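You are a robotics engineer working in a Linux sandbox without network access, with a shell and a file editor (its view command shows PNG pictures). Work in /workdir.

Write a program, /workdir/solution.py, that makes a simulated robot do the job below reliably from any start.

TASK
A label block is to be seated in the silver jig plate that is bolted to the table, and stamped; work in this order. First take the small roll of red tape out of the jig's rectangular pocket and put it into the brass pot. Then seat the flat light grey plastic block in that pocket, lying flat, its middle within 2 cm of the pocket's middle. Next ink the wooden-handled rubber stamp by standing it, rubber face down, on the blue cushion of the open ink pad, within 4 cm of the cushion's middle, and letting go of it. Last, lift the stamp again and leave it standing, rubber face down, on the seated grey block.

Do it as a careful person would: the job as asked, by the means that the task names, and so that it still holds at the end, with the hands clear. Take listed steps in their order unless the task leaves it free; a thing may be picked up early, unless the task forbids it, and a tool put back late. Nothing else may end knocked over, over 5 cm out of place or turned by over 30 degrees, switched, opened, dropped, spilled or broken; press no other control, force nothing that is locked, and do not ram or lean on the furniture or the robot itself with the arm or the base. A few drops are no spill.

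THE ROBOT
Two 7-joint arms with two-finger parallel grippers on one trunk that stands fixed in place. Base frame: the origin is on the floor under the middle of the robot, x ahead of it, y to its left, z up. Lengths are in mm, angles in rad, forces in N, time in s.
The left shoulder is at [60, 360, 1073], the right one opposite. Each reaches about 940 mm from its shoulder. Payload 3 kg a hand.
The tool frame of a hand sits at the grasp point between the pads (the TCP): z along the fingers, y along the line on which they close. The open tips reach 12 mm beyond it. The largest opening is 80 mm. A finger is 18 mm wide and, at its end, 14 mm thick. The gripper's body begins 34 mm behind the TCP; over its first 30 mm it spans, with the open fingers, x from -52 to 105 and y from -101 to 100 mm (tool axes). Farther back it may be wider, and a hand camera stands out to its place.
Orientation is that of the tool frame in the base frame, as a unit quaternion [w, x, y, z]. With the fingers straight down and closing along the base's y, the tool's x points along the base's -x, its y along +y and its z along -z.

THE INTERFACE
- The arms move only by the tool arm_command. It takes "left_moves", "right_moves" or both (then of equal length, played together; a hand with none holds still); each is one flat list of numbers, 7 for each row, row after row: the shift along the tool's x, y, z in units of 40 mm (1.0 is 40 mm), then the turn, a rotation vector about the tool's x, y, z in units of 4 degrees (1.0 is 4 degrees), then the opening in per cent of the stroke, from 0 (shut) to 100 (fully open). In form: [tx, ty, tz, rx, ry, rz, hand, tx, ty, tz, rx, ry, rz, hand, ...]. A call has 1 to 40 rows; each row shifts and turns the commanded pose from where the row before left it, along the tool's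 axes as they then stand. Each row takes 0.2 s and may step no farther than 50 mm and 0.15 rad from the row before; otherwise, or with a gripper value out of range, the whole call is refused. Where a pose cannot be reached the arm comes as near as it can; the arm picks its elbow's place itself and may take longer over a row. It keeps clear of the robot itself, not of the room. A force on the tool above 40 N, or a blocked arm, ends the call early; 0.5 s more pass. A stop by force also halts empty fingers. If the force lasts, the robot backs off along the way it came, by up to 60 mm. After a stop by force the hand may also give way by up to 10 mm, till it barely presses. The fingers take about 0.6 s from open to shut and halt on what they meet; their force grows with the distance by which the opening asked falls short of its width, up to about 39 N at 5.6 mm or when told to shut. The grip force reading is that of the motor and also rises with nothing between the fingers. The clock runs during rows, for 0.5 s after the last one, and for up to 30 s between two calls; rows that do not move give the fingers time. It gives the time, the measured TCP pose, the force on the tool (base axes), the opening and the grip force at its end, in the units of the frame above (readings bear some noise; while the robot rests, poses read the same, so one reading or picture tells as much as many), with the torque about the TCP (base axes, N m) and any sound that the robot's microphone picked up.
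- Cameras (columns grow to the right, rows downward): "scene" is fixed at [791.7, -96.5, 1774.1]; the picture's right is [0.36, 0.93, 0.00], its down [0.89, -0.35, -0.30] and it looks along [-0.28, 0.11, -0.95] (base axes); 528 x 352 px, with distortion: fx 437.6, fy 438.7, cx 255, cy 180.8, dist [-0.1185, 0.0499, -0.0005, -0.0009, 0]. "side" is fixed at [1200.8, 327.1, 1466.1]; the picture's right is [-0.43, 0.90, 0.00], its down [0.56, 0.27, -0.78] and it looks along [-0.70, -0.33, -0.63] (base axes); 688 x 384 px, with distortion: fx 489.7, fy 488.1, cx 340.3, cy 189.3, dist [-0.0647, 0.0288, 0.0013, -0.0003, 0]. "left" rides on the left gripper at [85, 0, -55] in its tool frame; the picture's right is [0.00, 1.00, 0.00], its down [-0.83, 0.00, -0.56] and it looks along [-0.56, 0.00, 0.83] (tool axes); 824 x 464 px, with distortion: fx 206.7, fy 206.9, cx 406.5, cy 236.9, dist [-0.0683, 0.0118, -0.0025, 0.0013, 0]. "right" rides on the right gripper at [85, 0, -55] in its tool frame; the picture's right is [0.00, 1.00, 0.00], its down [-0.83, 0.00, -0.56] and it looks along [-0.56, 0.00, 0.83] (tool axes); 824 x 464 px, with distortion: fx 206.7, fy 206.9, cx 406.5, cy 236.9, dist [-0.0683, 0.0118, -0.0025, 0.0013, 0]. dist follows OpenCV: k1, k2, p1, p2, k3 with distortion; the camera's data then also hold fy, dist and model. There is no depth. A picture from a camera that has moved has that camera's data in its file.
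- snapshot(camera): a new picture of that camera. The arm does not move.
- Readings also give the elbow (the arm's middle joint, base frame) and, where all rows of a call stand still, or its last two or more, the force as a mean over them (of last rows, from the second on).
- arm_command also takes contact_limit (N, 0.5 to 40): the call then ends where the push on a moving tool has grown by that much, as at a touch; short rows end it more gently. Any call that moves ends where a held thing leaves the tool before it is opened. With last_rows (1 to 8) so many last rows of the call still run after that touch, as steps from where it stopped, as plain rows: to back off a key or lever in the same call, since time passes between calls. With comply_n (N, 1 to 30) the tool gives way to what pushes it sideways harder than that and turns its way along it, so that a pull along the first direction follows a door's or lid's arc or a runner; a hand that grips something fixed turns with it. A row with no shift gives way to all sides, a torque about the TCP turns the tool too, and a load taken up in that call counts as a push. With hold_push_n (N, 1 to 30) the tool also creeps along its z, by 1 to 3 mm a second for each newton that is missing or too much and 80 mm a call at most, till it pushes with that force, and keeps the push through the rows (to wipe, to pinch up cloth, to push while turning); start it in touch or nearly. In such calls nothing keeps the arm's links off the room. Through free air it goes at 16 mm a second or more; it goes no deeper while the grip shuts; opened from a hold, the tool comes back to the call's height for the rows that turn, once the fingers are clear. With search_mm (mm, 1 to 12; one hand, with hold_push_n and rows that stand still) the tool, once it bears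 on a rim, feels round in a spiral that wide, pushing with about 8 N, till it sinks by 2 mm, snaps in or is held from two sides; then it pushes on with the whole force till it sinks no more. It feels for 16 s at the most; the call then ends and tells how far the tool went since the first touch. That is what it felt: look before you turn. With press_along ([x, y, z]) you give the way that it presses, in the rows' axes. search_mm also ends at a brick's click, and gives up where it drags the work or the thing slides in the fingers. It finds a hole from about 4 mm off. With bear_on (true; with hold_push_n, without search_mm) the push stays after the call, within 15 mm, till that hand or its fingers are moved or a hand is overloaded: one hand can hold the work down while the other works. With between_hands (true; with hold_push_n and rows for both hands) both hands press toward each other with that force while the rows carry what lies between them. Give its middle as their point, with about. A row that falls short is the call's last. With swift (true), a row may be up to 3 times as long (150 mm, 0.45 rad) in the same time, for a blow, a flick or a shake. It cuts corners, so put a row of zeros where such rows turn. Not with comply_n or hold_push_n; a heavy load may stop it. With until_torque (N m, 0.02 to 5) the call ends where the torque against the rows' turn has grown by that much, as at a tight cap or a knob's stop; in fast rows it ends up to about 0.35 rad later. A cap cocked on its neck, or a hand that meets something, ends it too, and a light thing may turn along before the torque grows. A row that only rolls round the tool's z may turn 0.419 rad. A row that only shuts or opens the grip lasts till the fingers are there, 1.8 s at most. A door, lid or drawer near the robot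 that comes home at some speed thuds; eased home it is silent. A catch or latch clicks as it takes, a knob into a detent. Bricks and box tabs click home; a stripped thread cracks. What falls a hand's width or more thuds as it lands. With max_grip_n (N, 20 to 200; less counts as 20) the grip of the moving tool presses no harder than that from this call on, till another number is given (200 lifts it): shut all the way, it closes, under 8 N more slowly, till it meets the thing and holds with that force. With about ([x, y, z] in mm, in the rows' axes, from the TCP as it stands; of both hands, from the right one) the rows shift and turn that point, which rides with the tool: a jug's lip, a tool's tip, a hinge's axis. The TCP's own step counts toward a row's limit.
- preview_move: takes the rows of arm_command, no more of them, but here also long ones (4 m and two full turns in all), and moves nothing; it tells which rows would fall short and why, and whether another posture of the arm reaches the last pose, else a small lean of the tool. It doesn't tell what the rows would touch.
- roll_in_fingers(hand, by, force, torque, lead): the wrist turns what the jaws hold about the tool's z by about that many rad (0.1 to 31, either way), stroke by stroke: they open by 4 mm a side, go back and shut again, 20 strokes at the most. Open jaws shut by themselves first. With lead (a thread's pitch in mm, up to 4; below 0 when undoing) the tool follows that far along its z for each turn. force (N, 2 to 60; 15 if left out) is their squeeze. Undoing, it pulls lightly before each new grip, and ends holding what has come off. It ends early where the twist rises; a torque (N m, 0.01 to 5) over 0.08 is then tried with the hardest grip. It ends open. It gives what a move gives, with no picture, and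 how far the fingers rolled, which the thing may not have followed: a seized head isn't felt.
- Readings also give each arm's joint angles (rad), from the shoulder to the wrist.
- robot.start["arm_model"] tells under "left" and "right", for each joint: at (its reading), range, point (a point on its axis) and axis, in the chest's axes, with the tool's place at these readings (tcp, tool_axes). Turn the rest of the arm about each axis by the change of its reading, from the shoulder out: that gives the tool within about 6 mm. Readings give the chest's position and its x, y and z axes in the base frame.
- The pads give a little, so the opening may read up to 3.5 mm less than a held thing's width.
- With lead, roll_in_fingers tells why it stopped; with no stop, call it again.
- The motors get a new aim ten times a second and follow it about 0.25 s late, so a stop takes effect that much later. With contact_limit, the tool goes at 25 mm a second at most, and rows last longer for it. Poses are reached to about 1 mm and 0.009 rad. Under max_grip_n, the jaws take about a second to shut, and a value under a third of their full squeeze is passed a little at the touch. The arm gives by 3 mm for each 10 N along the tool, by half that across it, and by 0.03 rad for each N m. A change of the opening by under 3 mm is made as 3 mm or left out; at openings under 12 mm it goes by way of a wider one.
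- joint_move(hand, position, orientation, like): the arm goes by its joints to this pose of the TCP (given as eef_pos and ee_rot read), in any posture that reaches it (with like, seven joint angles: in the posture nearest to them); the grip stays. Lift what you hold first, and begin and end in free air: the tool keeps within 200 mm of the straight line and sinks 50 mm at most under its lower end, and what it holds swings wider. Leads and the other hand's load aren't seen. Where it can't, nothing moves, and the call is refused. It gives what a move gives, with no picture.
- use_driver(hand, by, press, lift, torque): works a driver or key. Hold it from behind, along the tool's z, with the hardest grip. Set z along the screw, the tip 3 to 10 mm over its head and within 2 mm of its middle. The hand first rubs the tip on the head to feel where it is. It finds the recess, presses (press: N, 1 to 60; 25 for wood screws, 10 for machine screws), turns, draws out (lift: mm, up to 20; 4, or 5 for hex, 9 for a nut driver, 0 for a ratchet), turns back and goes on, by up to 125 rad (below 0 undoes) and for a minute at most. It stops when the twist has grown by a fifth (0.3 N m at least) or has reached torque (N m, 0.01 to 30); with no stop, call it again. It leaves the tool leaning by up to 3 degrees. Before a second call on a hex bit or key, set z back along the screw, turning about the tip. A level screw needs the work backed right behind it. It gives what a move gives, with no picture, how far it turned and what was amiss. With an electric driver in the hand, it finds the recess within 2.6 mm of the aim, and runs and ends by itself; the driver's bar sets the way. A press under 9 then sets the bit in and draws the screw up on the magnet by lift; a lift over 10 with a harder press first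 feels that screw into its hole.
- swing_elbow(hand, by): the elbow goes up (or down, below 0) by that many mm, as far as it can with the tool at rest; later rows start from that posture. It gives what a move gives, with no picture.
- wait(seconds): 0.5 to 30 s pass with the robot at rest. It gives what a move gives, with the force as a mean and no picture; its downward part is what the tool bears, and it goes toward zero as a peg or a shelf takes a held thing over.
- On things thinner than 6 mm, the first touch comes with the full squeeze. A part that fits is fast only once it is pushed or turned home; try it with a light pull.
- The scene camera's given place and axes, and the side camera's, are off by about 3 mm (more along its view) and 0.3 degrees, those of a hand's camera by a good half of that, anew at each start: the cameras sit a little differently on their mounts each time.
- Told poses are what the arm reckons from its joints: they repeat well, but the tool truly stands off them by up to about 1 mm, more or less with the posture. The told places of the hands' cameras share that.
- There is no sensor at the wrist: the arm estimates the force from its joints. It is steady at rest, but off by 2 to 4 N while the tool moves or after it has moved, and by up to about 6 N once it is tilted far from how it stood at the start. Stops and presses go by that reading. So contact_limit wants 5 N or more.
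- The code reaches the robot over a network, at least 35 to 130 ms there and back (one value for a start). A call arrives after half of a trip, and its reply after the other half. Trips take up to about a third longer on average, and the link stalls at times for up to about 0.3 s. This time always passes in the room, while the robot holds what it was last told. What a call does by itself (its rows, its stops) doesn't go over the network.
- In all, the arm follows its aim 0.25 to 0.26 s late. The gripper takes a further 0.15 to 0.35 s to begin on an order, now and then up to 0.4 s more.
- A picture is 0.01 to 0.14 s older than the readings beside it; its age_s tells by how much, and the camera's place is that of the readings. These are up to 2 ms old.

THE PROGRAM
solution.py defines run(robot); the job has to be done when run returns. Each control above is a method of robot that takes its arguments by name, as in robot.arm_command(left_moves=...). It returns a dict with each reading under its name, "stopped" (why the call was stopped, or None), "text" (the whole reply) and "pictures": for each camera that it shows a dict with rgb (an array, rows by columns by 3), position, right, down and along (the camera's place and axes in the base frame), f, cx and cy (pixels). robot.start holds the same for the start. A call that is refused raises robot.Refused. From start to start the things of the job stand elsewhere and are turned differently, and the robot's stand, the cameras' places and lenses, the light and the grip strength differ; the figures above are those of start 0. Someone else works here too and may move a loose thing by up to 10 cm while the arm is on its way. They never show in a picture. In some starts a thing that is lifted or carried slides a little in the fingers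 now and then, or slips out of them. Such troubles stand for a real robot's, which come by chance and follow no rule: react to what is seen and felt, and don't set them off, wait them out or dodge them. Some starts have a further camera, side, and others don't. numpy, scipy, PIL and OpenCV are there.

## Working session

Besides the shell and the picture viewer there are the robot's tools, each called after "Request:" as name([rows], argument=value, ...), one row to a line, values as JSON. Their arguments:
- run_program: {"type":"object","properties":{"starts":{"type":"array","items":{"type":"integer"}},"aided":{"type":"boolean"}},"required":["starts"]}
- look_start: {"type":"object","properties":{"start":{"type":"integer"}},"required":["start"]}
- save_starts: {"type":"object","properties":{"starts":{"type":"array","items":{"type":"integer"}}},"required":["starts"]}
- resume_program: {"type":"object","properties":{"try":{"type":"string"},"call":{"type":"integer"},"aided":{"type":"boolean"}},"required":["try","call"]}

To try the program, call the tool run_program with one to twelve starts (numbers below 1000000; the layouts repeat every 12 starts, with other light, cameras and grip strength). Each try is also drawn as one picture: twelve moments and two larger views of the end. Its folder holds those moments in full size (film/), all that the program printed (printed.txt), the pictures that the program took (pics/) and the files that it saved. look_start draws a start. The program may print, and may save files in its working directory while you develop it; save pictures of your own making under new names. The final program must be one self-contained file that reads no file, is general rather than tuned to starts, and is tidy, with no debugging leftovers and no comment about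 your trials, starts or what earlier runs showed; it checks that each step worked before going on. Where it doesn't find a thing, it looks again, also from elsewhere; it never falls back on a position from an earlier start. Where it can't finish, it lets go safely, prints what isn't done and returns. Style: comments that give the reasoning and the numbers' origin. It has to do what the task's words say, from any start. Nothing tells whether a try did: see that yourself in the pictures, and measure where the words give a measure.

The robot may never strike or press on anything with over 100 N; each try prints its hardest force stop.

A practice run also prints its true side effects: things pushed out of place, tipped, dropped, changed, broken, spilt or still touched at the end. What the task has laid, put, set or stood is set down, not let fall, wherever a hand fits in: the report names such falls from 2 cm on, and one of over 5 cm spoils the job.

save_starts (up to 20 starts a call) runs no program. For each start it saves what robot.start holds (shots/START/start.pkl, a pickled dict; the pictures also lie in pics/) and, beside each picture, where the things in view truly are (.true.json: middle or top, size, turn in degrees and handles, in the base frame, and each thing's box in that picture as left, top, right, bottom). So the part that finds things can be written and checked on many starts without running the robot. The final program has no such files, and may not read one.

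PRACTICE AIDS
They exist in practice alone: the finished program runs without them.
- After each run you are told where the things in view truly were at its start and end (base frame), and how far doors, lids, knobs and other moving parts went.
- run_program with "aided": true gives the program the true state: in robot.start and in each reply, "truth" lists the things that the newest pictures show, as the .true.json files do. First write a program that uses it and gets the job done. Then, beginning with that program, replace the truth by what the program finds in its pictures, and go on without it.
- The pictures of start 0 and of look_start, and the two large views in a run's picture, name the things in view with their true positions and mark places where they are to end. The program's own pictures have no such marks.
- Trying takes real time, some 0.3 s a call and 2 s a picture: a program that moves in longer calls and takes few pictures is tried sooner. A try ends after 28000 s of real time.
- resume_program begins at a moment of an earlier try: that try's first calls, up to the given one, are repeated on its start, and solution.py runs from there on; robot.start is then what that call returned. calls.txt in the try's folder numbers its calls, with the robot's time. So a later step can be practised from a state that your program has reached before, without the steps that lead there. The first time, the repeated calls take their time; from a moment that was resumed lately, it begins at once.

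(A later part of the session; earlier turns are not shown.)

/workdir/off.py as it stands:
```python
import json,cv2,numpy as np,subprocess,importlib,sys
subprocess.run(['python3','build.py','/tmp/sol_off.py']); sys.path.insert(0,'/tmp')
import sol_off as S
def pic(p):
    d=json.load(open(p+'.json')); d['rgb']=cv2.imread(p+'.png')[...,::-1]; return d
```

View /workdir/runs/054_start12006/film.png

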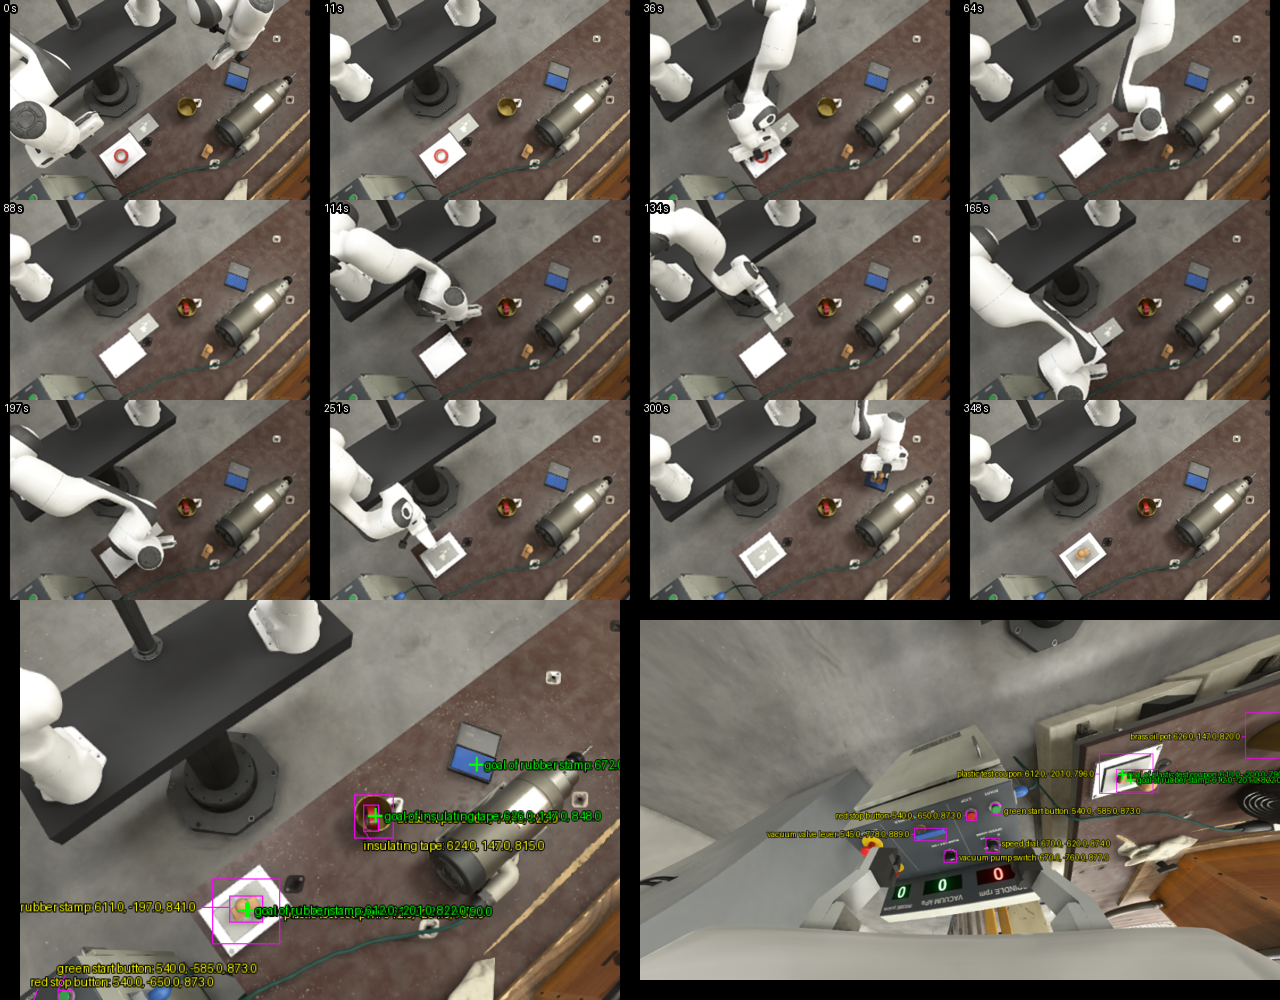

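Request:
run_program(starts=[240000,241009,242018,243027,244036,245045,246054,247063,248072,249081,250090,251099])

```text
start 240000: the program ran to its end; ended at 307 s after 149 calls; force stops 0; side effects: none; picture: runs/055_start240000/film.png
truly, at the start (base frame, mm): insulating tape middle [656.0, -194.0, 799.0], turned 28.0 degrees; brass oil pot middle [682.0, 135.0, 820.0], turned 138.0 degrees; plastic test coupon middle [630.0, -14.0, 786.0], turned -90.0 degrees; pocket of the coupon jig top [660.0, -200.0, 790.0], turned -90.0 degrees; rubber stamp middle [802.0, 83.0, 819.0], turned -7.0 degrees; ink pad top [634.0, 289.0, 794.0], turned 38.0 degrees; ink pad middle [612.0, 317.0, 788.0], turned 38.0 degrees; spindle tool middle [899.0, 373.0, 849.0], turned 43.0 degrees
truly, at the end (base frame, mm): insulating tape middle [684.0, 133.0, 814.0], turned 150.0 degrees; brass oil pot middle [682.0, 135.0, 820.0], turned 138.0 degrees; plastic test coupon middle [662.0, -198.0, 796.0], turned -90.0 degrees; pocket of the coupon jig top [660.0, -200.0, 790.0], turned -90.0 degrees; rubber stamp middle [658.0, -198.0, 841.0], turned 84.0 degrees; ink pad top [634.0, 289.0, 794.0], turned 38.0 degrees; red stop button middle [590.0, -650.0, 873.0], slid to -0.0 (shut 0.0, open 5.0); green start button middle [590.0, -585.0, 873.0], slid to -0.0 (shut 0.0, open 5.0); vacuum valve lever middle [595.0, -778.0, 889.0], turned to 0.0 degrees (shut 0.0, open 90.0)
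truly, parts that move: red stop button slides from 0 (shut) to 5 (open) mm: -0 at the start, -0 to -0 on the way, -0 at the end; green start button slides from 0 (shut) to 5 (open) mm: -0 at the start, -0 to -0 on the way, -0 at the end; vacuum valve lever turns from 0 (shut) to 90 (open) degrees: 0 at the start, 0 to 0 on the way, 0 at the end; speed dial turns from 0 (shut) to 270 (open) degrees: 90 at the start, 90 to 90 on the way, 90 at the end; spindle shaft turns from 0 (shut) to 360 (open) degrees: 0 at the start, 0 to 0 on the way, 0 at the end
All done.

start 241009: the program ran to its end; ended at 283 s after 149 calls; force stops 0; side effects: none; picture: runs/055_start241009/film.png
truly, at the start (base frame, mm): insulating tape middle [664.0, -252.0, 799.0], turned -23.0 degrees; brass oil pot middle [814.0, 12.0, 820.0], turned -179.0 degrees; plastic test coupon middle [586.0, 109.0, 786.0], turned -90.0 degrees; pocket of the coupon jig top [660.0, -250.0, 790.0], turned -90.0 degrees; rubber stamp middle [737.0, 157.0, 819.0], turned -64.0 degrees; ink pad top [620.0, 313.0, 794.0], turned -172.0 degrees; ink pad middle [625.0, 277.0, 788.0], turned -172.0 degrees
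truly, at the end (base frame, mm): insulating tape middle [810.0, 14.0, 815.0], turned -20.0 degrees; brass oil pot middle [811.0, 14.0, 820.0], turned 179.0 degrees; plastic test coupon middle [662.0, -250.0, 796.0], turned -90.0 degrees; pocket of the coupon jig top [660.0, -250.0, 790.0], turned -90.0 degrees; rubber stamp middle [659.0, -250.0, 841.0], turned -91.0 degrees; ink pad top [620.0, 313.0, 794.0], turned -172.0 degrees; green start button middle [590.0, -635.0, 873.0], slid to -0.0 (shut 0.0, open 5.0); red stop button middle [590.0, -700.0, 873.0], slid to -0.0 (shut 0.0, open 5.0); vacuum valve lever middle [595.0, -828.0, 889.0], turned to 0.0 degrees (shut 0.0, open 90.0)
truly, parts that move: green start button slides from 0 (shut) to 5 (open) mm: -0 at the start, -0 to -0 on the way, -0 at the end; red stop button slides from 0 (shut) to 5 (open) mm: -0 at the start, -0 to -0 on the way, -0 at the end; vacuum valve lever turns from 0 (shut) to 90 (open) degrees: 0 at the start, 0 to 0 on the way, 0 at the end; speed dial turns from 0 (shut) to 270 (open) degrees: 90 at the start, 90 to 90 on the way, 90 at the end; spindle shaft turns from 0 (shut) to 360 (open) degrees: 0 at the start, 0 to 0 on the way, 0 at the end
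All done.

start 242018: the program ran to its end; ended at 250 s after 137 calls; force stops 0; side effects: none; picture: runs/055_start242018/film.png
truly, at the start (base frame, mm): insulating tape middle [667.0, -285.0, 799.0], turned 95.0 degrees; brass oil pot middle [808.0, -105.0, 820.0], turned -163.0 degrees; plastic test coupon middle [619.0, 90.0, 786.0], turned -90.0 degrees; pocket of the coupon jig top [660.0, -300.0, 790.0], turned -90.0 degrees; rubber stamp middle [754.0, 98.0, 819.0], turned -101.0 degrees; ink pad top [687.0, 263.0, 794.0], turned 67.0 degrees; ink pad middle [653.0, 277.0, 788.0], turned 67.0 degrees
truly, at the end (base frame, mm): insulating tape middle [806.0, -106.0, 815.0], turned 180.0 degrees; brass oil pot middle [808.0, -105.0, 820.0], turned -163.0 degrees; plastic test coupon middle [662.0, -300.0, 796.0], turned -90.0 degrees; pocket of the coupon jig top [660.0, -300.0, 790.0], turned -90.0 degrees; rubber stamp middle [664.0, -303.0, 841.0], turned -114.0 degrees; ink pad top [687.0, 263.0, 794.0], turned 67.0 degrees; green start button middle [590.0, -685.0, 873.0], slid to -0.0 (shut 0.0, open 5.0); red stop button middle [590.0, -750.0, 873.0], slid to -0.0 (shut 0.0, open 5.0); vacuum valve lever middle [595.0, -878.0, 889.0], turned to 0.0 degrees (shut 0.0, open 90.0)
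truly, parts that move: green start button slides from 0 (shut) to 5 (open) mm: -0 at the start, -0 to -0 on the way, -0 at the end; red stop button slides from 0 (shut) to 5 (open) mm: -0 at the start, -0 to -0 on the way, -0 at the end; vacuum valve lever turns from 0 (shut) to 90 (open) degrees: 0 at the start, 0 to 0 on the way, 0 at the end; speed dial turns from 0 (shut) to 270 (open) degrees: 90 at the start, 90 to 90 on the way, 90 at the end; spindle shaft turns from 0 (shut) to 360 (open) degrees: 0 at the start, 0 to 0 on the way, 0 at the end
All done.

start 243027: the program ran to its end; ended at 267 s after 141 calls; force stops 0; side effects: none; picture: runs/055_start243027/film.png
truly, at the start (base frame, mm): insulating tape middle [609.0, -232.0, 799.0], turned -128.0 degrees; brass oil pot middle [665.0, 80.0, 820.0], turned -81.0 degrees; plastic test coupon middle [575.0, -56.0, 786.0], turned -90.0 degrees; pocket of the coupon jig top [610.0, -250.0, 790.0], turned -90.0 degrees; rubber stamp middle [773.0, 39.0, 819.0], turned -109.0 degrees; ink pad top [517.0, 211.0, 794.0], turned -87.0 degrees; ink pad middle [553.0, 213.0, 788.0], turned -87.0 degrees; green start button middle [540.0, -635.0, 873.0], slid to -0.0 (shut 0.0, open 5.0); spindle tool middle [849.0, 323.0, 849.0], turned 43.0 degrees; speed dial middle [670.0, -670.0, 874.0], turned to 90.0 degrees (shut 0.0, open 270.0); spindle plug middle [630.0, -534.0, 700.0], turned 180.0 degrees
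truly, at the end (base frame, mm): insulating tape middle [665.0, 78.0, 815.0], turned -150.0 degrees; brass oil pot middle [665.0, 79.0, 820.0], turned -80.0 degrees; plastic test coupon middle [612.0, -250.0, 796.0], turned -90.0 degrees; pocket of the coupon jig top [610.0, -250.0, 790.0], turned -90.0 degrees; rubber stamp middle [609.0, -250.0, 841.0], turned -91.0 degrees; ink pad top [517.0, 211.0, 794.0], turned -87.0 degrees; green start button middle [540.0, -635.0, 873.0], slid to -0.0 (shut 0.0, open 5.0); red stop button middle [540.0, -700.0, 873.0], slid to -0.0 (shut 0.0, open 5.0); vacuum valve lever middle [545.0, -828.0, 889.0], turned to 0.0 degrees (shut 0.0, open 90.0); speed dial middle [670.0, -670.0, 874.0], turned to 90.0 degrees (shut 0.0, open 270.0)
truly, parts that move: green start button slides from 0 (shut) to 5 (open) mm: -0 at the start, -0 to -0 on the way, -0 at the end; speed dial turns from 0 (shut) to 270 (open) degrees: 90 at the start, 90 to 90 on the way, 90 at the end; red stop button slides from 0 (shut) to 5 (open) mm: -0 at the start, -0 to -0 on the way, -0 at the end; vacuum valve lever turns from 0 (shut) to 90 (open) degrees: 0 at the start, 0 to 0 on the way, 0 at the end
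All done.

start 244036: the program ran to its end; ended at 298 s after 142 calls; force stops 0; side effects: none; picture: runs/055_start244036/film.png
truly, at the start (base frame, mm): insulating tape middle [702.0, -226.0, 799.0], turned 136.0 degrees; brass oil pot middle [745.0, 197.0, 820.0], turned 11.0 degrees; plastic test coupon middle [668.0, 33.0, 786.0], turned -90.0 degrees; pocket of the coupon jig top [710.0, -200.0, 790.0], turned -90.0 degrees; rubber stamp middle [887.0, -9.0, 819.0], turned 52.0 degrees; ink pad top [712.0, 307.0, 794.0], turned 9.0 degrees; ink pad middle [706.0, 343.0, 788.0], turned 9.0 degrees; green start button middle [640.0, -585.0, 873.0], slid to -0.0 (shut 0.0, open 5.0)
truly, at the end (base frame, mm): insulating tape middle [748.0, 196.0, 814.0], turned 0.0 degrees; brass oil pot middle [745.0, 197.0, 820.0], turned 11.0 degrees; plastic test coupon middle [712.0, -201.0, 796.0], turned -90.0 degrees; pocket of the coupon jig top [710.0, -200.0, 790.0], turned -90.0 degrees; rubber stamp middle [710.0, -200.0, 841.0], turned 85.0 degrees; ink pad top [712.0, 307.0, 794.0], turned 9.0 degrees; red stop button middle [640.0, -650.0, 873.0], slid to -0.0 (shut 0.0, open 5.0); green start button middle [640.0, -585.0, 873.0], slid to -0.0 (shut 0.0, open 5.0); vacuum valve lever middle [645.0, -778.0, 889.0], turned to 0.0 degrees (shut 0.0, open 90.0)
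truly, parts that move: green start button slides from 0 (shut) to 5 (open) mm: -0 at the start, -0 to -0 on the way, -0 at the end; red stop button slides from 0 (shut) to 5 (open) mm: -0 at the start, -0 to -0 on the way, -0 at the end; vacuum valve lever turns from 0 (shut) to 90 (open) degrees: 0 at the start, 0 to 0 on the way, 0 at the end; speed dial turns from 0 (shut) to 270 (open) degrees: 90 at the start, 90 to 90 on the way, 90 at the end; spindle shaft turns from 0 (shut) to 360 (open) degrees: 0 at the start, 0 to 0 on the way, 0 at the end
All done.

start 245045: the program ran to its end; ended at 290 s after 171 calls; force stops 1, the hardest at 40 N; side effects: none; picture: runs/055_start245045/film.png
truly, at the start (base frame, mm): insulating tape middle [256.0, -609.0, 799.0], turned 52.0 degrees; brass oil pot middle [531.0, -472.0, 820.0], turned -46.0 degrees; plastic test coupon middle [353.0, -408.0, 786.0], turned -135.0 degrees; pocket of the coupon jig top [255.0, -608.0, 790.0], turned -135.0 degrees; rubber stamp middle [612.0, -522.0, 819.0], turned -61.0 degrees; ink pad top [560.0, -189.0, 794.0], turned -159.0 degrees; green start button middle [-67.0, -831.0, 873.0], slid to -0.0 (shut 0.0, open 5.0); speed dial middle [0.0, -948.0, 874.0], turned to 90.0 degrees (shut 0.0, open 270.0); red stop button middle [-113.0, -877.0, 873.0], slid to -0.0 (shut 0.0, open 5.0); ink pad middle [573.0, -223.0, 788.0], turned -159.0 degrees; vacuum pump switch middle [-99.0, -1047.0, 877.0], turned to 0.0 degrees (shut 0.0, open 90.0); vacuum valve lever middle [-200.0, -971.0, 889.0], turned to 0.0 degrees (shut 0.0, open 90.0)
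truly, at the end (base frame, mm): insulating tape middle [530.0, -472.0, 814.0], turned -180.0 degrees; brass oil pot middle [531.0, -472.0, 820.0], turned -46.0 degrees; plastic test coupon middle [253.0, -607.0, 796.0], turned 45.0 degrees; pocket of the coupon jig top [255.0, -608.0, 790.0], turned -135.0 degrees; rubber stamp middle [255.0, -609.0, 841.0], turned 44.0 degrees; ink pad top [560.0, -189.0, 794.0], turned -159.0 degrees; green start button middle [-67.0, -831.0, 873.0], slid to -0.0 (shut 0.0, open 5.0); speed dial middle [0.0, -948.0, 874.0], turned to 90.0 degrees (shut 0.0, open 270.0); red stop button middle [-113.0, -877.0, 873.0], slid to -0.0 (shut 0.0, open 5.0); vacuum pump switch middle [-99.0, -1047.0, 877.0], turned to 0.0 degrees (shut 0.0, open 90.0); vacuum valve lever middle [-200.0, -971.0, 889.0], turned to 0.0 degrees (shut 0.0, open 90.0)
truly, parts that move: green start button slides from 0 (shut) to 5 (open) mm: -0 at the start, -0 to -0 on the way, -0 at the end; speed dial turns from 0 (shut) to 270 (open) degrees: 90 at the start, 90 to 90 on the way, 90 at the end; red stop button slides from 0 (shut) to 5 (open) mm: -0 at the start, -0 to -0 on the way, -0 at the end; vacuum pump switch turns from 0 (shut) to 90 (open) degrees: 0 at the start, 0 to 0 on the way, 0 at the end; vacuum valve lever turns from 0 (shut) to 90 (open) degrees: 0 at the start, 0 to 0 on the way, 0 at the end; spindle shaft turns from 0 (shut) to 360 (open) degrees: 0 at the start, 0 to 0 on the way, 0 at the end
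All done.

start 246054: the program ran to its end; ended at 270 s after 139 calls; force stops 0; side effects: none; picture: runs/055_start246054/film.png
truly, at the start (base frame, mm): insulating tape middle [611.0, -208.0, 799.0], turned 176.0 degrees; brass oil pot middle [626.0, 147.0, 820.0], turned -98.0 degrees; plastic test coupon middle [567.0, -52.0, 786.0], turned -90.0 degrees; pocket of the coupon jig top [610.0, -200.0, 790.0], turned -90.0 degrees; rubber stamp middle [829.0, 102.0, 819.0], turned 112.0 degrees; ink pad top [671.0, 446.0, 794.0], turned 30.0 degrees; spindle tool middle [849.0, 373.0, 849.0], turned 43.0 degrees; green start button middle [540.0, -585.0, 873.0], slid to -0.0 (shut 0.0, open 5.0); ink pad middle [653.0, 477.0, 788.0], turned 30.0 degrees
truly, at the end (base frame, mm): insulating tape middle [625.0, 146.0, 815.0], turned 149.0 degrees; brass oil pot middle [625.0, 147.0, 820.0], turned -97.0 degrees; plastic test coupon middle [612.0, -200.0, 796.0], turned -90.0 degrees; pocket of the coupon jig top [610.0, -200.0, 790.0], turned -90.0 degrees; rubber stamp middle [611.0, -201.0, 841.0], turned 91.0 degrees; ink pad top [671.0, 446.0, 794.0], turned 30.0 degrees; red stop button middle [540.0, -650.0, 873.0], slid to -0.0 (shut 0.0, open 5.0); green start button middle [540.0, -585.0, 873.0], slid to -0.0 (shut 0.0, open 5.0); vacuum valve lever middle [545.0, -778.0, 889.0], turned to 0.0 degrees (shut 0.0, open 90.0); speed dial middle [670.0, -620.0, 874.0], turned to 90.0 degrees (shut 0.0, open 270.0); vacuum pump switch middle [670.0, -760.0, 877.0], turned to 0.0 degrees (shut 0.0, open 90.0)
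truly, parts that move: green start button slides from 0 (shut) to 5 (open) mm: -0 at the start, -0 to -0 on the way, -0 at the end; red stop button slides from 0 (shut) to 5 (open) mm: -0 at the start, -0 to -0 on the way, -0 at the end; vacuum valve lever turns from 0 (shut) to 90 (open) degrees: 0 at the start, 0 to 0 on the way, 0 at the end; speed dial turns from 0 (shut) to 270 (open) degrees: 90 at the start, 90 to 90 on the way, 90 at the end; vacuum pump switch turns from 0 (shut) to 90 (open) degrees: 0 at the start, 0 to 0 on the way, 0 at the end; spindle shaft turns from 0 (shut) to 360 (open) degrees: 0 at the start, 0 to 0 on the way, 0 at the end
All done.

start 247063: the program ran to its end; ended at 333 s after 172 calls; force stops 0; side effects: none; picture: runs/055_start247063/film.png
truly, at the start (base frame, mm): insulating tape middle [708.0, -319.0, 799.0], turned 152.0 degrees; brass oil pot middle [778.0, 60.0, 820.0], turned 51.0 degrees; plastic test coupon middle [639.0, -114.0, 786.0], turned -90.0 degrees; pocket of the coupon jig top [710.0, -300.0, 790.0], turned -90.0 degrees; rubber stamp middle [737.0, -61.0, 819.0], turned -109.0 degrees; ink pad top [709.0, 192.0, 794.0], turned -20.0 degrees; ink pad middle [721.0, 226.0, 788.0], turned -20.0 degrees; spindle tool middle [949.0, 273.0, 849.0], turned 43.0 degrees
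truly, at the end (base frame, mm): insulating tape middle [779.0, 62.0, 814.0], turned -120.0 degrees; brass oil pot middle [778.0, 60.0, 820.0], turned 51.0 degrees; plastic test coupon middle [712.0, -300.0, 796.0], turned -90.0 degrees; pocket of the coupon jig top [710.0, -300.0, 790.0], turned -90.0 degrees; rubber stamp middle [706.0, -301.0, 841.0], turned 85.0 degrees; ink pad top [709.0, 192.0, 794.0], turned -20.0 degrees; green start button middle [640.0, -685.0, 873.0], slid to -0.0 (shut 0.0, open 5.0); red stop button middle [640.0, -750.0, 873.0], slid to -0.0 (shut 0.0, open 5.0)
truly, parts that move: green start button slides from 0 (shut) to 5 (open) mm: -0 at the start, -0 to -0 on the way, -0 at the end; red stop button slides from 0 (shut) to 5 (open) mm: -0 at the start, -0 to -0 on the way, -0 at the end; speed dial turns from 0 (shut) to 270 (open) degrees: 90 at the start, 90 to 90 on the way, 90 at the end; spindle shaft turns from 0 (shut) to 360 (open) degrees: 0 at the start, 0 to 0 on the way, 0 at the end
A setback: the tape slipped out of the fingers.
All done.

start 248072: the program ran to its end; ended at 270 s after 142 calls; force stops 0; side effects: none; picture: runs/055_start248072/film.png
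truly, at the start (base frame, mm): insulating tape middle [648.0, -246.0, 799.0], turned 135.0 degrees; brass oil pot middle [670.0, 100.0, 820.0], turned -90.0 degrees; plastic test coupon middle [597.0, -47.0, 786.0], turned -90.0 degrees; pocket of the coupon jig top [660.0, -250.0, 790.0], turned -90.0 degrees; rubber stamp middle [854.0, 10.0, 819.0], turned 4.0 degrees; ink pad top [696.0, 220.0, 794.0], turned 30.0 degrees; ink pad middle [678.0, 251.0, 788.0], turned 30.0 degrees; spindle tool middle [899.0, 323.0, 849.0], turned 43.0 degrees
truly, at the end (base frame, mm): insulating tape middle [672.0, 100.0, 814.0], turned 31.0 degrees; brass oil pot middle [670.0, 100.0, 820.0], turned -90.0 degrees; plastic test coupon middle [662.0, -251.0, 796.0], turned -90.0 degrees; pocket of the coupon jig top [660.0, -250.0, 790.0], turned -90.0 degrees; rubber stamp middle [660.0, -251.0, 841.0], turned 45.0 degrees; ink pad top [696.0, 220.0, 794.0], turned 30.0 degrees; green start button middle [590.0, -635.0, 873.0], slid to -0.0 (shut 0.0, open 5.0); red stop button middle [590.0, -700.0, 873.0], slid to -0.0 (shut 0.0, open 5.0); vacuum valve lever middle [595.0, -828.0, 889.0], turned to 0.0 degrees (shut 0.0, open 90.0)
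truly, parts that move: green start button slides from 0 (shut) to 5 (open) mm: -0 at the start, -0 to -0 on the way, -0 at the end; red stop button slides from 0 (shut) to 5 (open) mm: -0 at the start, -0 to -0 on the way, -0 at the end; vacuum valve lever turns from 0 (shut) to 90 (open) degrees: 0 at the start, 0 to 0 on the way, 0 at the end; speed dial turns from 0 (shut) to 270 (open) degrees: 90 at the start, 90 to 90 on the way, 90 at the end
All done.

start 249081: the program ran to its end; ended at 293 s after 142 calls; force stops 0; side effects: none; picture: runs/055_start249081/film.png
truly, at the start (base frame, mm): insulating tape middle [670.0, -281.0, 799.0], turned -109.0 degrees; brass oil pot middle [715.0, 131.0, 820.0], turned -9.0 degrees; plastic test coupon middle [597.0, 117.0, 786.0], turned -90.0 degrees; pocket of the coupon jig top [660.0, -250.0, 790.0], turned -90.0 degrees; rubber stamp middle [742.0, -82.0, 819.0], turned 130.0 degrees; ink pad top [662.0, 274.0, 794.0], turned -57.0 degrees; ink pad middle [692.0, 294.0, 788.0], turned -57.0 degrees; spindle tool middle [899.0, 323.0, 849.0], turned 43.0 degrees; spindle shaft middle [878.0, 550.0, 854.0], turned to 0.0 degrees (shut 0.0, open 360.0)
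truly, at the end (base frame, mm): insulating tape middle [717.0, 133.0, 815.0], turned 29.0 degrees; brass oil pot middle [715.0, 131.0, 820.0], turned -9.0 degrees; plastic test coupon middle [662.0, -250.0, 796.0], turned -90.0 degrees; pocket of the coupon jig top [660.0, -250.0, 790.0], turned -90.0 degrees; rubber stamp middle [659.0, -249.0, 841.0], turned 96.0 degrees; ink pad top [662.0, 274.0, 794.0], turned -57.0 degrees; green start button middle [590.0, -635.0, 873.0], slid to -0.0 (shut 0.0, open 5.0); red stop button middle [590.0, -700.0, 873.0], slid to -0.0 (shut 0.0, open 5.0); vacuum valve lever middle [595.0, -828.0, 889.0], turned to 0.0 degrees (shut 0.0, open 90.0)
truly, parts that move: spindle shaft turns from 0 (shut) to 360 (open) degrees: 0 at the start, 0 to 0 on the way, 0 at the end; green start button slides from 0 (shut) to 5 (open) mm: -0 at the start, -0 to -0 on the way, -0 at the end; red stop button slides from 0 (shut) to 5 (open) mm: -0 at the start, -0 to -0 on the way, -0 at the end; vacuum valve lever turns from 0 (shut) to 90 (open) degrees: 0 at the start, 0 to 0 on the way, 0 at the end; speed dial turns from 0 (shut) to 270 (open) degrees: 90 at the start, 90 to 90 on the way, 90 at the end
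All done.

start 250090: the program ran to its end; ended at 379 s after 205 calls; force stops 0; side effects: none; picture: runs/055_start250090/film.png
truly, at the start (base frame, mm): insulating tape middle [660.0, -231.0, 799.0], turned -90.0 degrees; brass oil pot middle [634.0, 80.0, 820.0], turned -131.0 degrees; plastic test coupon middle [612.0, -76.0, 786.0], turned -90.0 degrees; pocket of the coupon jig top [660.0, -250.0, 790.0], turned -90.0 degrees; rubber stamp middle [871.0, 18.0, 819.0], turned -155.0 degrees; ink pad top [661.0, 350.0, 794.0], turned -159.0 degrees; ink pad middle [674.0, 316.0, 788.0], turned -159.0 degrees; spindle tool middle [899.0, 323.0, 849.0], turned 43.0 degrees; green start button middle [590.0, -635.0, 873.0], slid to -0.0 (shut 0.0, open 5.0)
truly, at the end (base frame, mm): insulating tape middle [634.0, 82.0, 814.0], turned -90.0 degrees; brass oil pot middle [634.0, 80.0, 820.0], turned -131.0 degrees; plastic test coupon middle [662.0, -250.0, 796.0], turned -90.0 degrees; pocket of the coupon jig top [660.0, -250.0, 790.0], turned -90.0 degrees; rubber stamp middle [661.0, -252.0, 841.0], turned -93.0 degrees; ink pad top [661.0, 350.0, 794.0], turned -159.0 degrees; green start button middle [590.0, -635.0, 873.0], slid to -0.0 (shut 0.0, open 5.0); red stop button middle [590.0, -700.0, 873.0], slid to -0.0 (shut 0.0, open 5.0); vacuum valve lever middle [595.0, -828.0, 889.0], turned to 0.0 degrees (shut 0.0, open 90.0)
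truly, parts that move: green start button slides from 0 (shut) to 5 (open) mm: -0 at the start, -0 to -0 on the way, -0 at the end; red stop button slides from 0 (shut) to 5 (open) mm: -0 at the start, -0 to -0 on the way, -0 at the end; vacuum valve lever turns from 0 (shut) to 90 (open) degrees: 0 at the start, 0 to 0 on the way, 0 at the end; speed dial turns from 0 (shut) to 270 (open) degrees: 90 at the start, 90 to 90 on the way, 90 at the end; spindle shaft turns from 0 (shut) to 360 (open) degrees: 0 at the start, 0 to 0 on the way, 0 at the end
A setback: the tape slipped out of the fingers.
A setback: the tape slipped out of the fingers.
A setback: the tape slipped out of the fingers.
A setback: the left arm refused: it found no way there; nothing moved.
All done.

start 251099: the program ran to its end; ended at 332 s after 169 calls; force stops 0; side effects: none; picture: runs/055_start251099/film.png
truly, at the start (base frame, mm): insulating tape middle [717.0, -239.0, 799.0], turned -150.0 degrees; brass oil pot middle [729.0, 170.0, 820.0], turned -166.0 degrees; plastic test coupon middle [647.0, -63.0, 786.0], turned -90.0 degrees; pocket of the coupon jig top [710.0, -250.0, 790.0], turned -90.0 degrees; rubber stamp middle [873.0, -9.0, 819.0], turned -127.0 degrees; ink pad top [648.0, 276.0, 794.0], turned 0.0 degrees; ink pad middle [648.0, 312.0, 788.0], turned 0.0 degrees
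truly, at the end (base frame, mm): insulating tape middle [726.0, 169.0, 815.0], turned 61.0 degrees; brass oil pot middle [729.0, 171.0, 820.0], turned -166.0 degrees; plastic test coupon middle [712.0, -250.0, 796.0], turned -90.0 degrees; pocket of the coupon jig top [710.0, -250.0, 790.0], turned -90.0 degrees; rubber stamp middle [709.0, -249.0, 841.0], turned -79.0 degrees; ink pad top [648.0, 276.0, 794.0], turned 0.0 degrees; green start button middle [640.0, -635.0, 873.0], slid to -0.0 (shut 0.0, open 5.0); red stop button middle [640.0, -700.0, 873.0], slid to -0.0 (shut 0.0, open 5.0); vacuum valve lever middle [645.0, -828.0, 889.0], turned to 0.0 degrees (shut 0.0, open 90.0)
truly, parts that move: green start button slides from 0 (shut) to 5 (open) mm: -0 at the start, -0 to -0 on the way, -0 at the end; speed dial turns from 0 (shut) to 270 (open) degrees: 90 at the start, 90 to 90 on the way, 90 at the end; red stop button slides from 0 (shut) to 5 (open) mm: -0 at the start, -0 to -0 on the way, -0 at the end; vacuum valve lever turns from 0 (shut) to 90 (open) degrees: 0 at the start, 0 to 0 on the way, 0 at the end; spindle shaft turns from 0 (shut) to 360 (open) degrees: 0 at the start, 0 to 0 on the way, 0 at the end
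A setback: the stamp slipped out of the fingers.
All done.
```

```bash
cd /workdir && OMP_NUM_THREADS=1 python3 dev/t_ink.py 055 240000 241009 242018 243027 244036 245045 246054 247063 248072 249081 250090 251099; grep -v "preview_move\|snapshot" runs/055_start245045/calls.txt | cut -c1-120 | tr '\n' ';' | sed 's/ s arm_command//g'; echo; ls runs/055_start245045/pics | grep png | tr '\n' ' '; echo; ls runs/055_start250090/pics | grep png | tr '\n' ' '
```

```text
240000 ['/152_left', '/155_left'] offset [4.7 3.8] 
241009 ['/144_left', '/149_left', '/153_left'] offset [ 0.6 -6.3] 
242018 ['/136_left', '/140_left'] offset [-2.9  6.8] 
243027 ['144_right', '148_right'] offset [2.5 0.4] 
244036 ['/145_left', '/149_left'] offset [-2.9  6.5] 
245045 ['174_right', '180_right'] offset [0.8 6. ] 
246054 ['/142_left', '/145_left'] offset [-0.3  3.1] 
247063 ['176_right', '179_right'] offset [-4.2 -2.5] 
248072 ['137_right', '/145_left'] offset [-3.5 10.4] 
249081 ['/140_left', '/146_left', '/149_left'] offset [-0.8 -3.1] 
250090 ['/202_left', '/207_left', '/211_left'] offset [ 2.2 -3.4] 
251099 ['139_right', '145_right', '148_right'] offset [6.5 3.4] 
2 1.1;5 4.3;6 5.1;9 9.7;14 18.6;15 24.6 s joint_move;17 27.5;19 30.3;20 31.1;21 35.7;22 37.4;23 38.4;25 43.3;28 45.4;30 48.1;31 50.7;32 51.9;33 53.4;35 56.9;36 59.3 s joint_move;38 62.0;40 64.2;41 65.4;42 69.9;43 71.8;44 72.8;46 77.2;48 78.9;49 84.8;50 86.0;51 87.9;54 91.8;57 96.5;60 100.1;62 102.5;63 103.8;64 104.6;65 107.5;67 108.6;69 110.5;72 114.0;75 118.6;77 121.2;78 122.3;79 123.1;80 126.0;82 127.2;83 128.3;85 130.2;88 133.9;91 138.8;93 141.2;94 142.0;95 142.9;96 145.9;98 149.6;99 150.5;101 152.5;103 156.5;105 161.4;107 162.8;108 166.2;109 169.1;110 170.7;111 172.1;113 180.8;114 184.0;115 185.1;116 186.7;117 188.7;118 190.2;119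 191.4;120 193.0;121 194.4;123 199.1;125 200.7;126 201.8;127 202.6;128 205.7;129 206.7;131 210.9;133 213.0;134 214.0;135 218.5;136 220.6;137 221.7;139 230.6;140 232.4;142 233.5;143 236.0;144 237.2;145 238.5;147 244.8;148 246.3 s joint_move;150 249.0;152 253.2;153 254.0;154 258.6;155 259.9;156 260.9;158 269.9;159 274.4;161 275.6;162 278.1;163 279.3;164 280.6;166 281.9;167 283.5;168 284.6;170 290.2;
000_left.png 000_right.png 000_scene.png 000_side.png 001_scene.png 003_right.png 007_left.png 011_scene.png 012_right.png 013_left.png 014_scene.png 021_right.png 032_right.png 035_right.png 041_right.png 048_right.png 058_right.png 064_right.png 068_right.png 071_right.png 075_right.png 081_right.png 086_right.png 089_right.png 093_right.png 099_right.png 105_right.png 108_right.png 112_right.png 117_right.png 123_right.png 149_right.png 158_right.png 169_right.png 174_right.png 180_right.png 191_right.png 196_right.png 203_scene.png 
000_left.png 000_right.png 000_scene.png 000_side.png 001_scene.png 003_right.png 008_left.png 012_scene.png 013_right.png 014_left.png 015_scene.png 020_right.png 036_scene.png 043_right.png 059_scene.png 065_right.png 069_right.png 083_scene.png 089_right.png 092_right.png 102_right.png 108_right.png 111_right.png 121_right.png 127_right.png 130_right.png 133_right.png 137_right.png 143_right.png 148_right.png 175_right.png 186_left.png 196_left.png 202_left.png 207_left.png 211_left.png 221_left.png 226_left.png 240_scene.png 
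```

View /tmp/m.png

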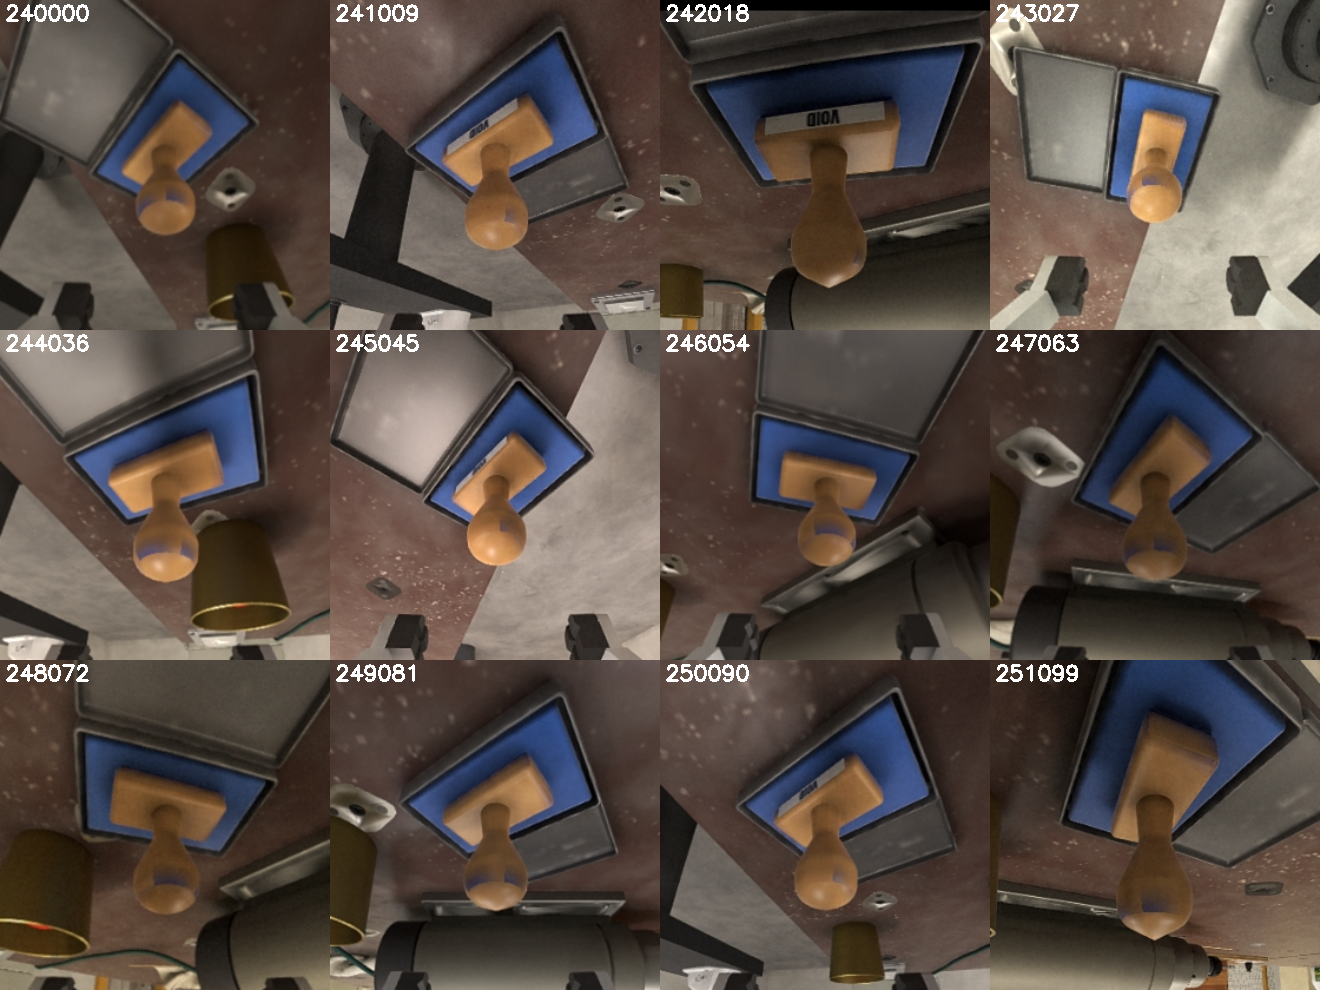

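View /workdir/runs/055_start245045/film.png

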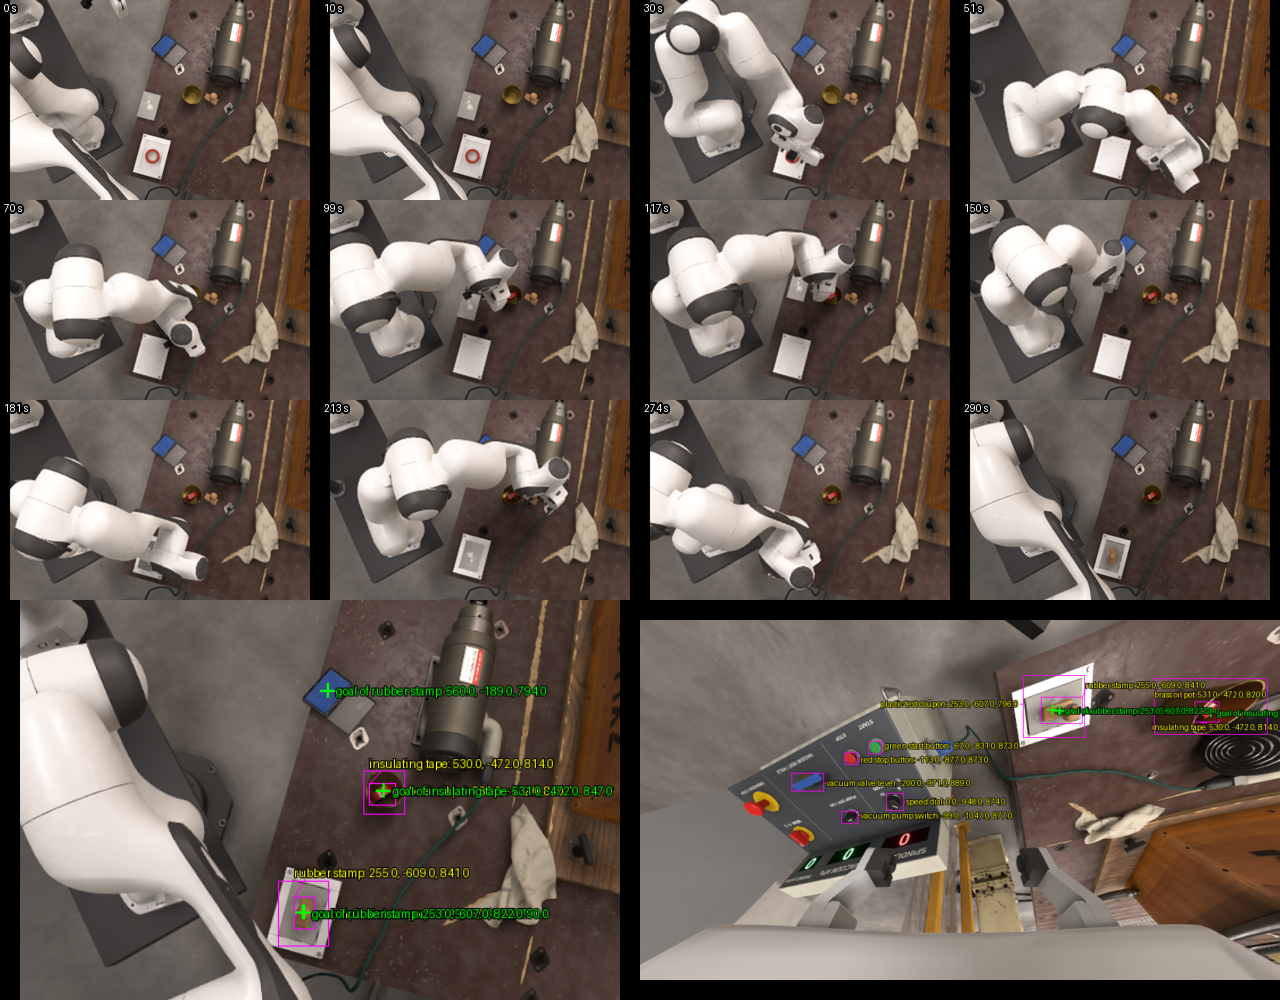

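```bash
cd /workdir && python3 -c "
from PIL import Image
d='runs/055_start245045/pics/'
n=['071_right','081_right','086_right','099_right','105_right','112_right']
W=Image.new('RGB',(1648,464*3))
for i,k in enumerate(n): W.paste(Image.open(d+k+'.png'),(824*(i%2),464*(i//2)))
W.resize((1236,1044)).save('/tmp/a.png')"; sed -n 420,560p src/f_job.py; cat runs/055_start245045/printed.txt
```

```text
    def plan_press(self, goal, spot, angles=range(0, 360, 30)):
        """Both fingertips on the block about a spot, so that they can go on with it to a goal."""
        block, obstacles = self.things['block'], self.bench.obstacles(but=['block', 'jig'])
        options = []
        for cost, pose, gap in presses_on(block, spot, angles):
            change = hand_for(in_hand(block, pose), goal.at, goal.axes) - pose
            change[3] = wrap(change[3])
            if min(obstacles.clearance(placed(hand_points(gap), pose + share * change))
                   for share in np.linspace(0, 1, 6)) > obstacles.margin:
                options.append((cost, pose, (gap, change)))
        return self.choose(options, 40, ['block', 'jig'], lift=HOVER, then=lambda pose, note: [pose + note[1]])

    def probe(self, *aim):
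        """Bring the fingertips down to where the block's top is thought to be, and 5 mm lower.
        Gives the arm, its pose for the block at the goal, and whether it has touched."""
        needed = [] if self.block_on_jig() else ['block']
        arm, pose, (gap, change) = self.hover_over(lambda: self.plan_press(*aim), *needed)
        arm.set_gap(gap)
        arm.move(shifted(pose, 25 * UP))
        return arm, pose + change, arm.feel(shifted(pose, (min(change[2], 0) - 5) * UP))

    def press(self, *aim):
        arm, end, touched = self.probe(*aim)
        if not touched:
            del self.things['block']
            raise Setback('the fingers did not meet the block')
        return arm, end

    def rub(self, arm, *poses):
        """From a touch, go through the poses on the level and lift off.  Aiming 2.5 mm lower makes the
        arm press with about 7 N; the pads hold the block better than the bench or the jig does, so it
        goes along.  A stop by force only cuts this short, since the block is checked afterwards."""
        level = [pose_at((*pose[:2], arm.pose[2] - 2.5), *pose[3:]) for pose in (arm.pose, *poses)]
        stopped = arm.send(arm.rows(level, 5.0, 3.0))
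        if stopped and 'blocked' in stopped:
            arm.fail(poses[-1], stopped)
        arm.move(shifted(arm.pose, 30 * UP), step=15.0)

    def slide(self, goal):
        """Draw the block toward a goal, pressing on the half that stays on the bench."""
        block, spot = self.things['block'], (0.0, 8 * np.sign(goal.axes[:, 1] @ heading(self.bench.inward)))
        for _ in range(2):
            try:
                self.plan_press(goal, spot)
                break
            except Setback:  # no one hand gets all the way, so half of it will do
                goal = Thing('block', (block.at + goal.at) / 2, turn('z', wrap(block.yaw - goal.yaw) / 2) @ goal.axes)
        arm, end = self.press(goal, spot)
        # Till the fingers were on it someone may have moved it, and from there it could go over the edge.
        # So it has to be seen in its place under the hand, or to have been there at the touch before too.
        block = self.things['block']
        if self.bench.block_in_place(arm.view()) or self.touched and apart(self.touched.at, block.at) < 6:
            self.rub(arm, end)
            self.things['block'], self.touched = Thing('block', goal.at, goal.axes, doubt=15.0), None
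        else:
            arm.move(shifted(arm.pose, 30 * UP), step=15.0)
            self.touched = block

    def bring_block_to_edge(self):
        """The block is as wide as the hand opens and too flat to take from above,
        so it is drawn over the bench's edge to be taken by its faces."""
        bench = self.bench
        for _ in range(8):
            block = self.things['block']
            above = block.at + max(30 - bench.from_edge(block.at), 0) * heading(bench.inward)
            view = self.look(self.view_from_above(above), 'block')
            block = self.things['block']
            if apart(block.at, above) > 40:  # it has been moved, and is seen aslant
                continue
            if not bench.fit_edge(view, block.at, 200.0, 25.0) and bench.from_edge(block.at) < 60:
                raise Setback('the edge of the bench is not in sight')
            goal, *way = self.station()
            if (abs(bench.from_edge(block.at) + Scoop.OVERHANG - BLOCK[1] / 2) < 3
                    and apart(goal.at, block.at) < 12 and abs(wrap(goal.yaw - block.yaw)) < 3):
                return way
            self.slide(goal)
        raise Setback('the block does not follow the fingers')

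    def scoop(self, arm, side, laying):
        """Take the overhanging block by its faces.  The fingers slope by 25 degrees, which keeps
        the wrist above the bench; the lower one tips the block up to that slope before they shut."""
        block = self.things['block']
        hand = Scoop(arm, side, self.bench.inward + wrap(block.yaw + 90 - self.bench.inward, 180), 25)
        above, beside, before, under, grip, away = taking = hand.taking(block.at)
        arm.set_gap(40.0)
        self.travel(arm, taking + laying)
        arm.preview([beside, before, under, grip, away])
        arm.move(beside, before, step=20.0)
        taken = not arm.feel(under, 8.0) and not arm.feel(grip, 10.0)
        if taken:
            arm.set_gap(0.0)
            taken = abs(arm.gap - BLOCK[2]) < 4
        if not taken:
            arm.set_gap(40.0)
            if arm.pose[2] > under[2] + 8:  # let the block down first
                arm.move(under, step=8.0)
            arm.move(before, beside, above, step=8.0)
            raise Setback('the fingers did not get hold of the block')
        arm.held = Thing('block', (0, BLOCK[2] / 2, TIP - Scoop.BITE + BLOCK[1] / 2), turn('x', 90))
        arm.move(away, step=10.0)

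    def lay(self, arm, poses):
        _, down, *arc, out, away = poses
        self.travel(arm, poses)
        arm.feel(shifted(down, -5 * UP))
        arm.held = None
        arm.set_gap(48.0)
        for pose in arc:
            arm.feel(pose)
        arm.move(shifted(arm.pose, (out - arc[-1])[:3]), step=4.0)
        arm.move(away, step=20.0)

    def fetch_block(self):
        if not self.jig_is_sure():
            self.look(self.view_from_above(self.things['jig'].at), 'jig')
        hand, laying, rest = self.bring_block_to_edge()
        self.scoop(hand.arm, hand.side, laying)
        try:
            self.lay(hand.arm, laying)
        finally:
            if not hand.arm.held:  # laid or slipped: it counts as there till it is seen or felt not to be
                self.things['block'] = rest

    def pocket(self, block):
        """The block's pose when seated."""
        jig = self.things['jig']
        return Thing('block', jig.at + POCKET[2] * UP, turn('z', block.yaw + wrap(jig.yaw - block.yaw, 180)), 15.0)

    def settle_block(self):
        """Feel whether the block has sunk into the pocket; if not, see where it lies and slide it there.

        The fingertips stand near opposite corners of the pocket.  While an edge of the block is
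        on the rim, one of them is 3 to 5 mm higher; a touch tells the height to 1 mm.
        """
        corners = (0.0, 0.0), (60, 120, 240, 300)
        for span in (3, 5, 7):
            goal = self.things['block'] = self.pocket(self.things['block'])
            arm, end, _ = self.probe(goal, *corners)
            self.seated = abs(arm.pose[2] - end[2]) < 1.8
            arm.move(shifted(arm.pose, 30 * UP), step=15.0)
All done.
```

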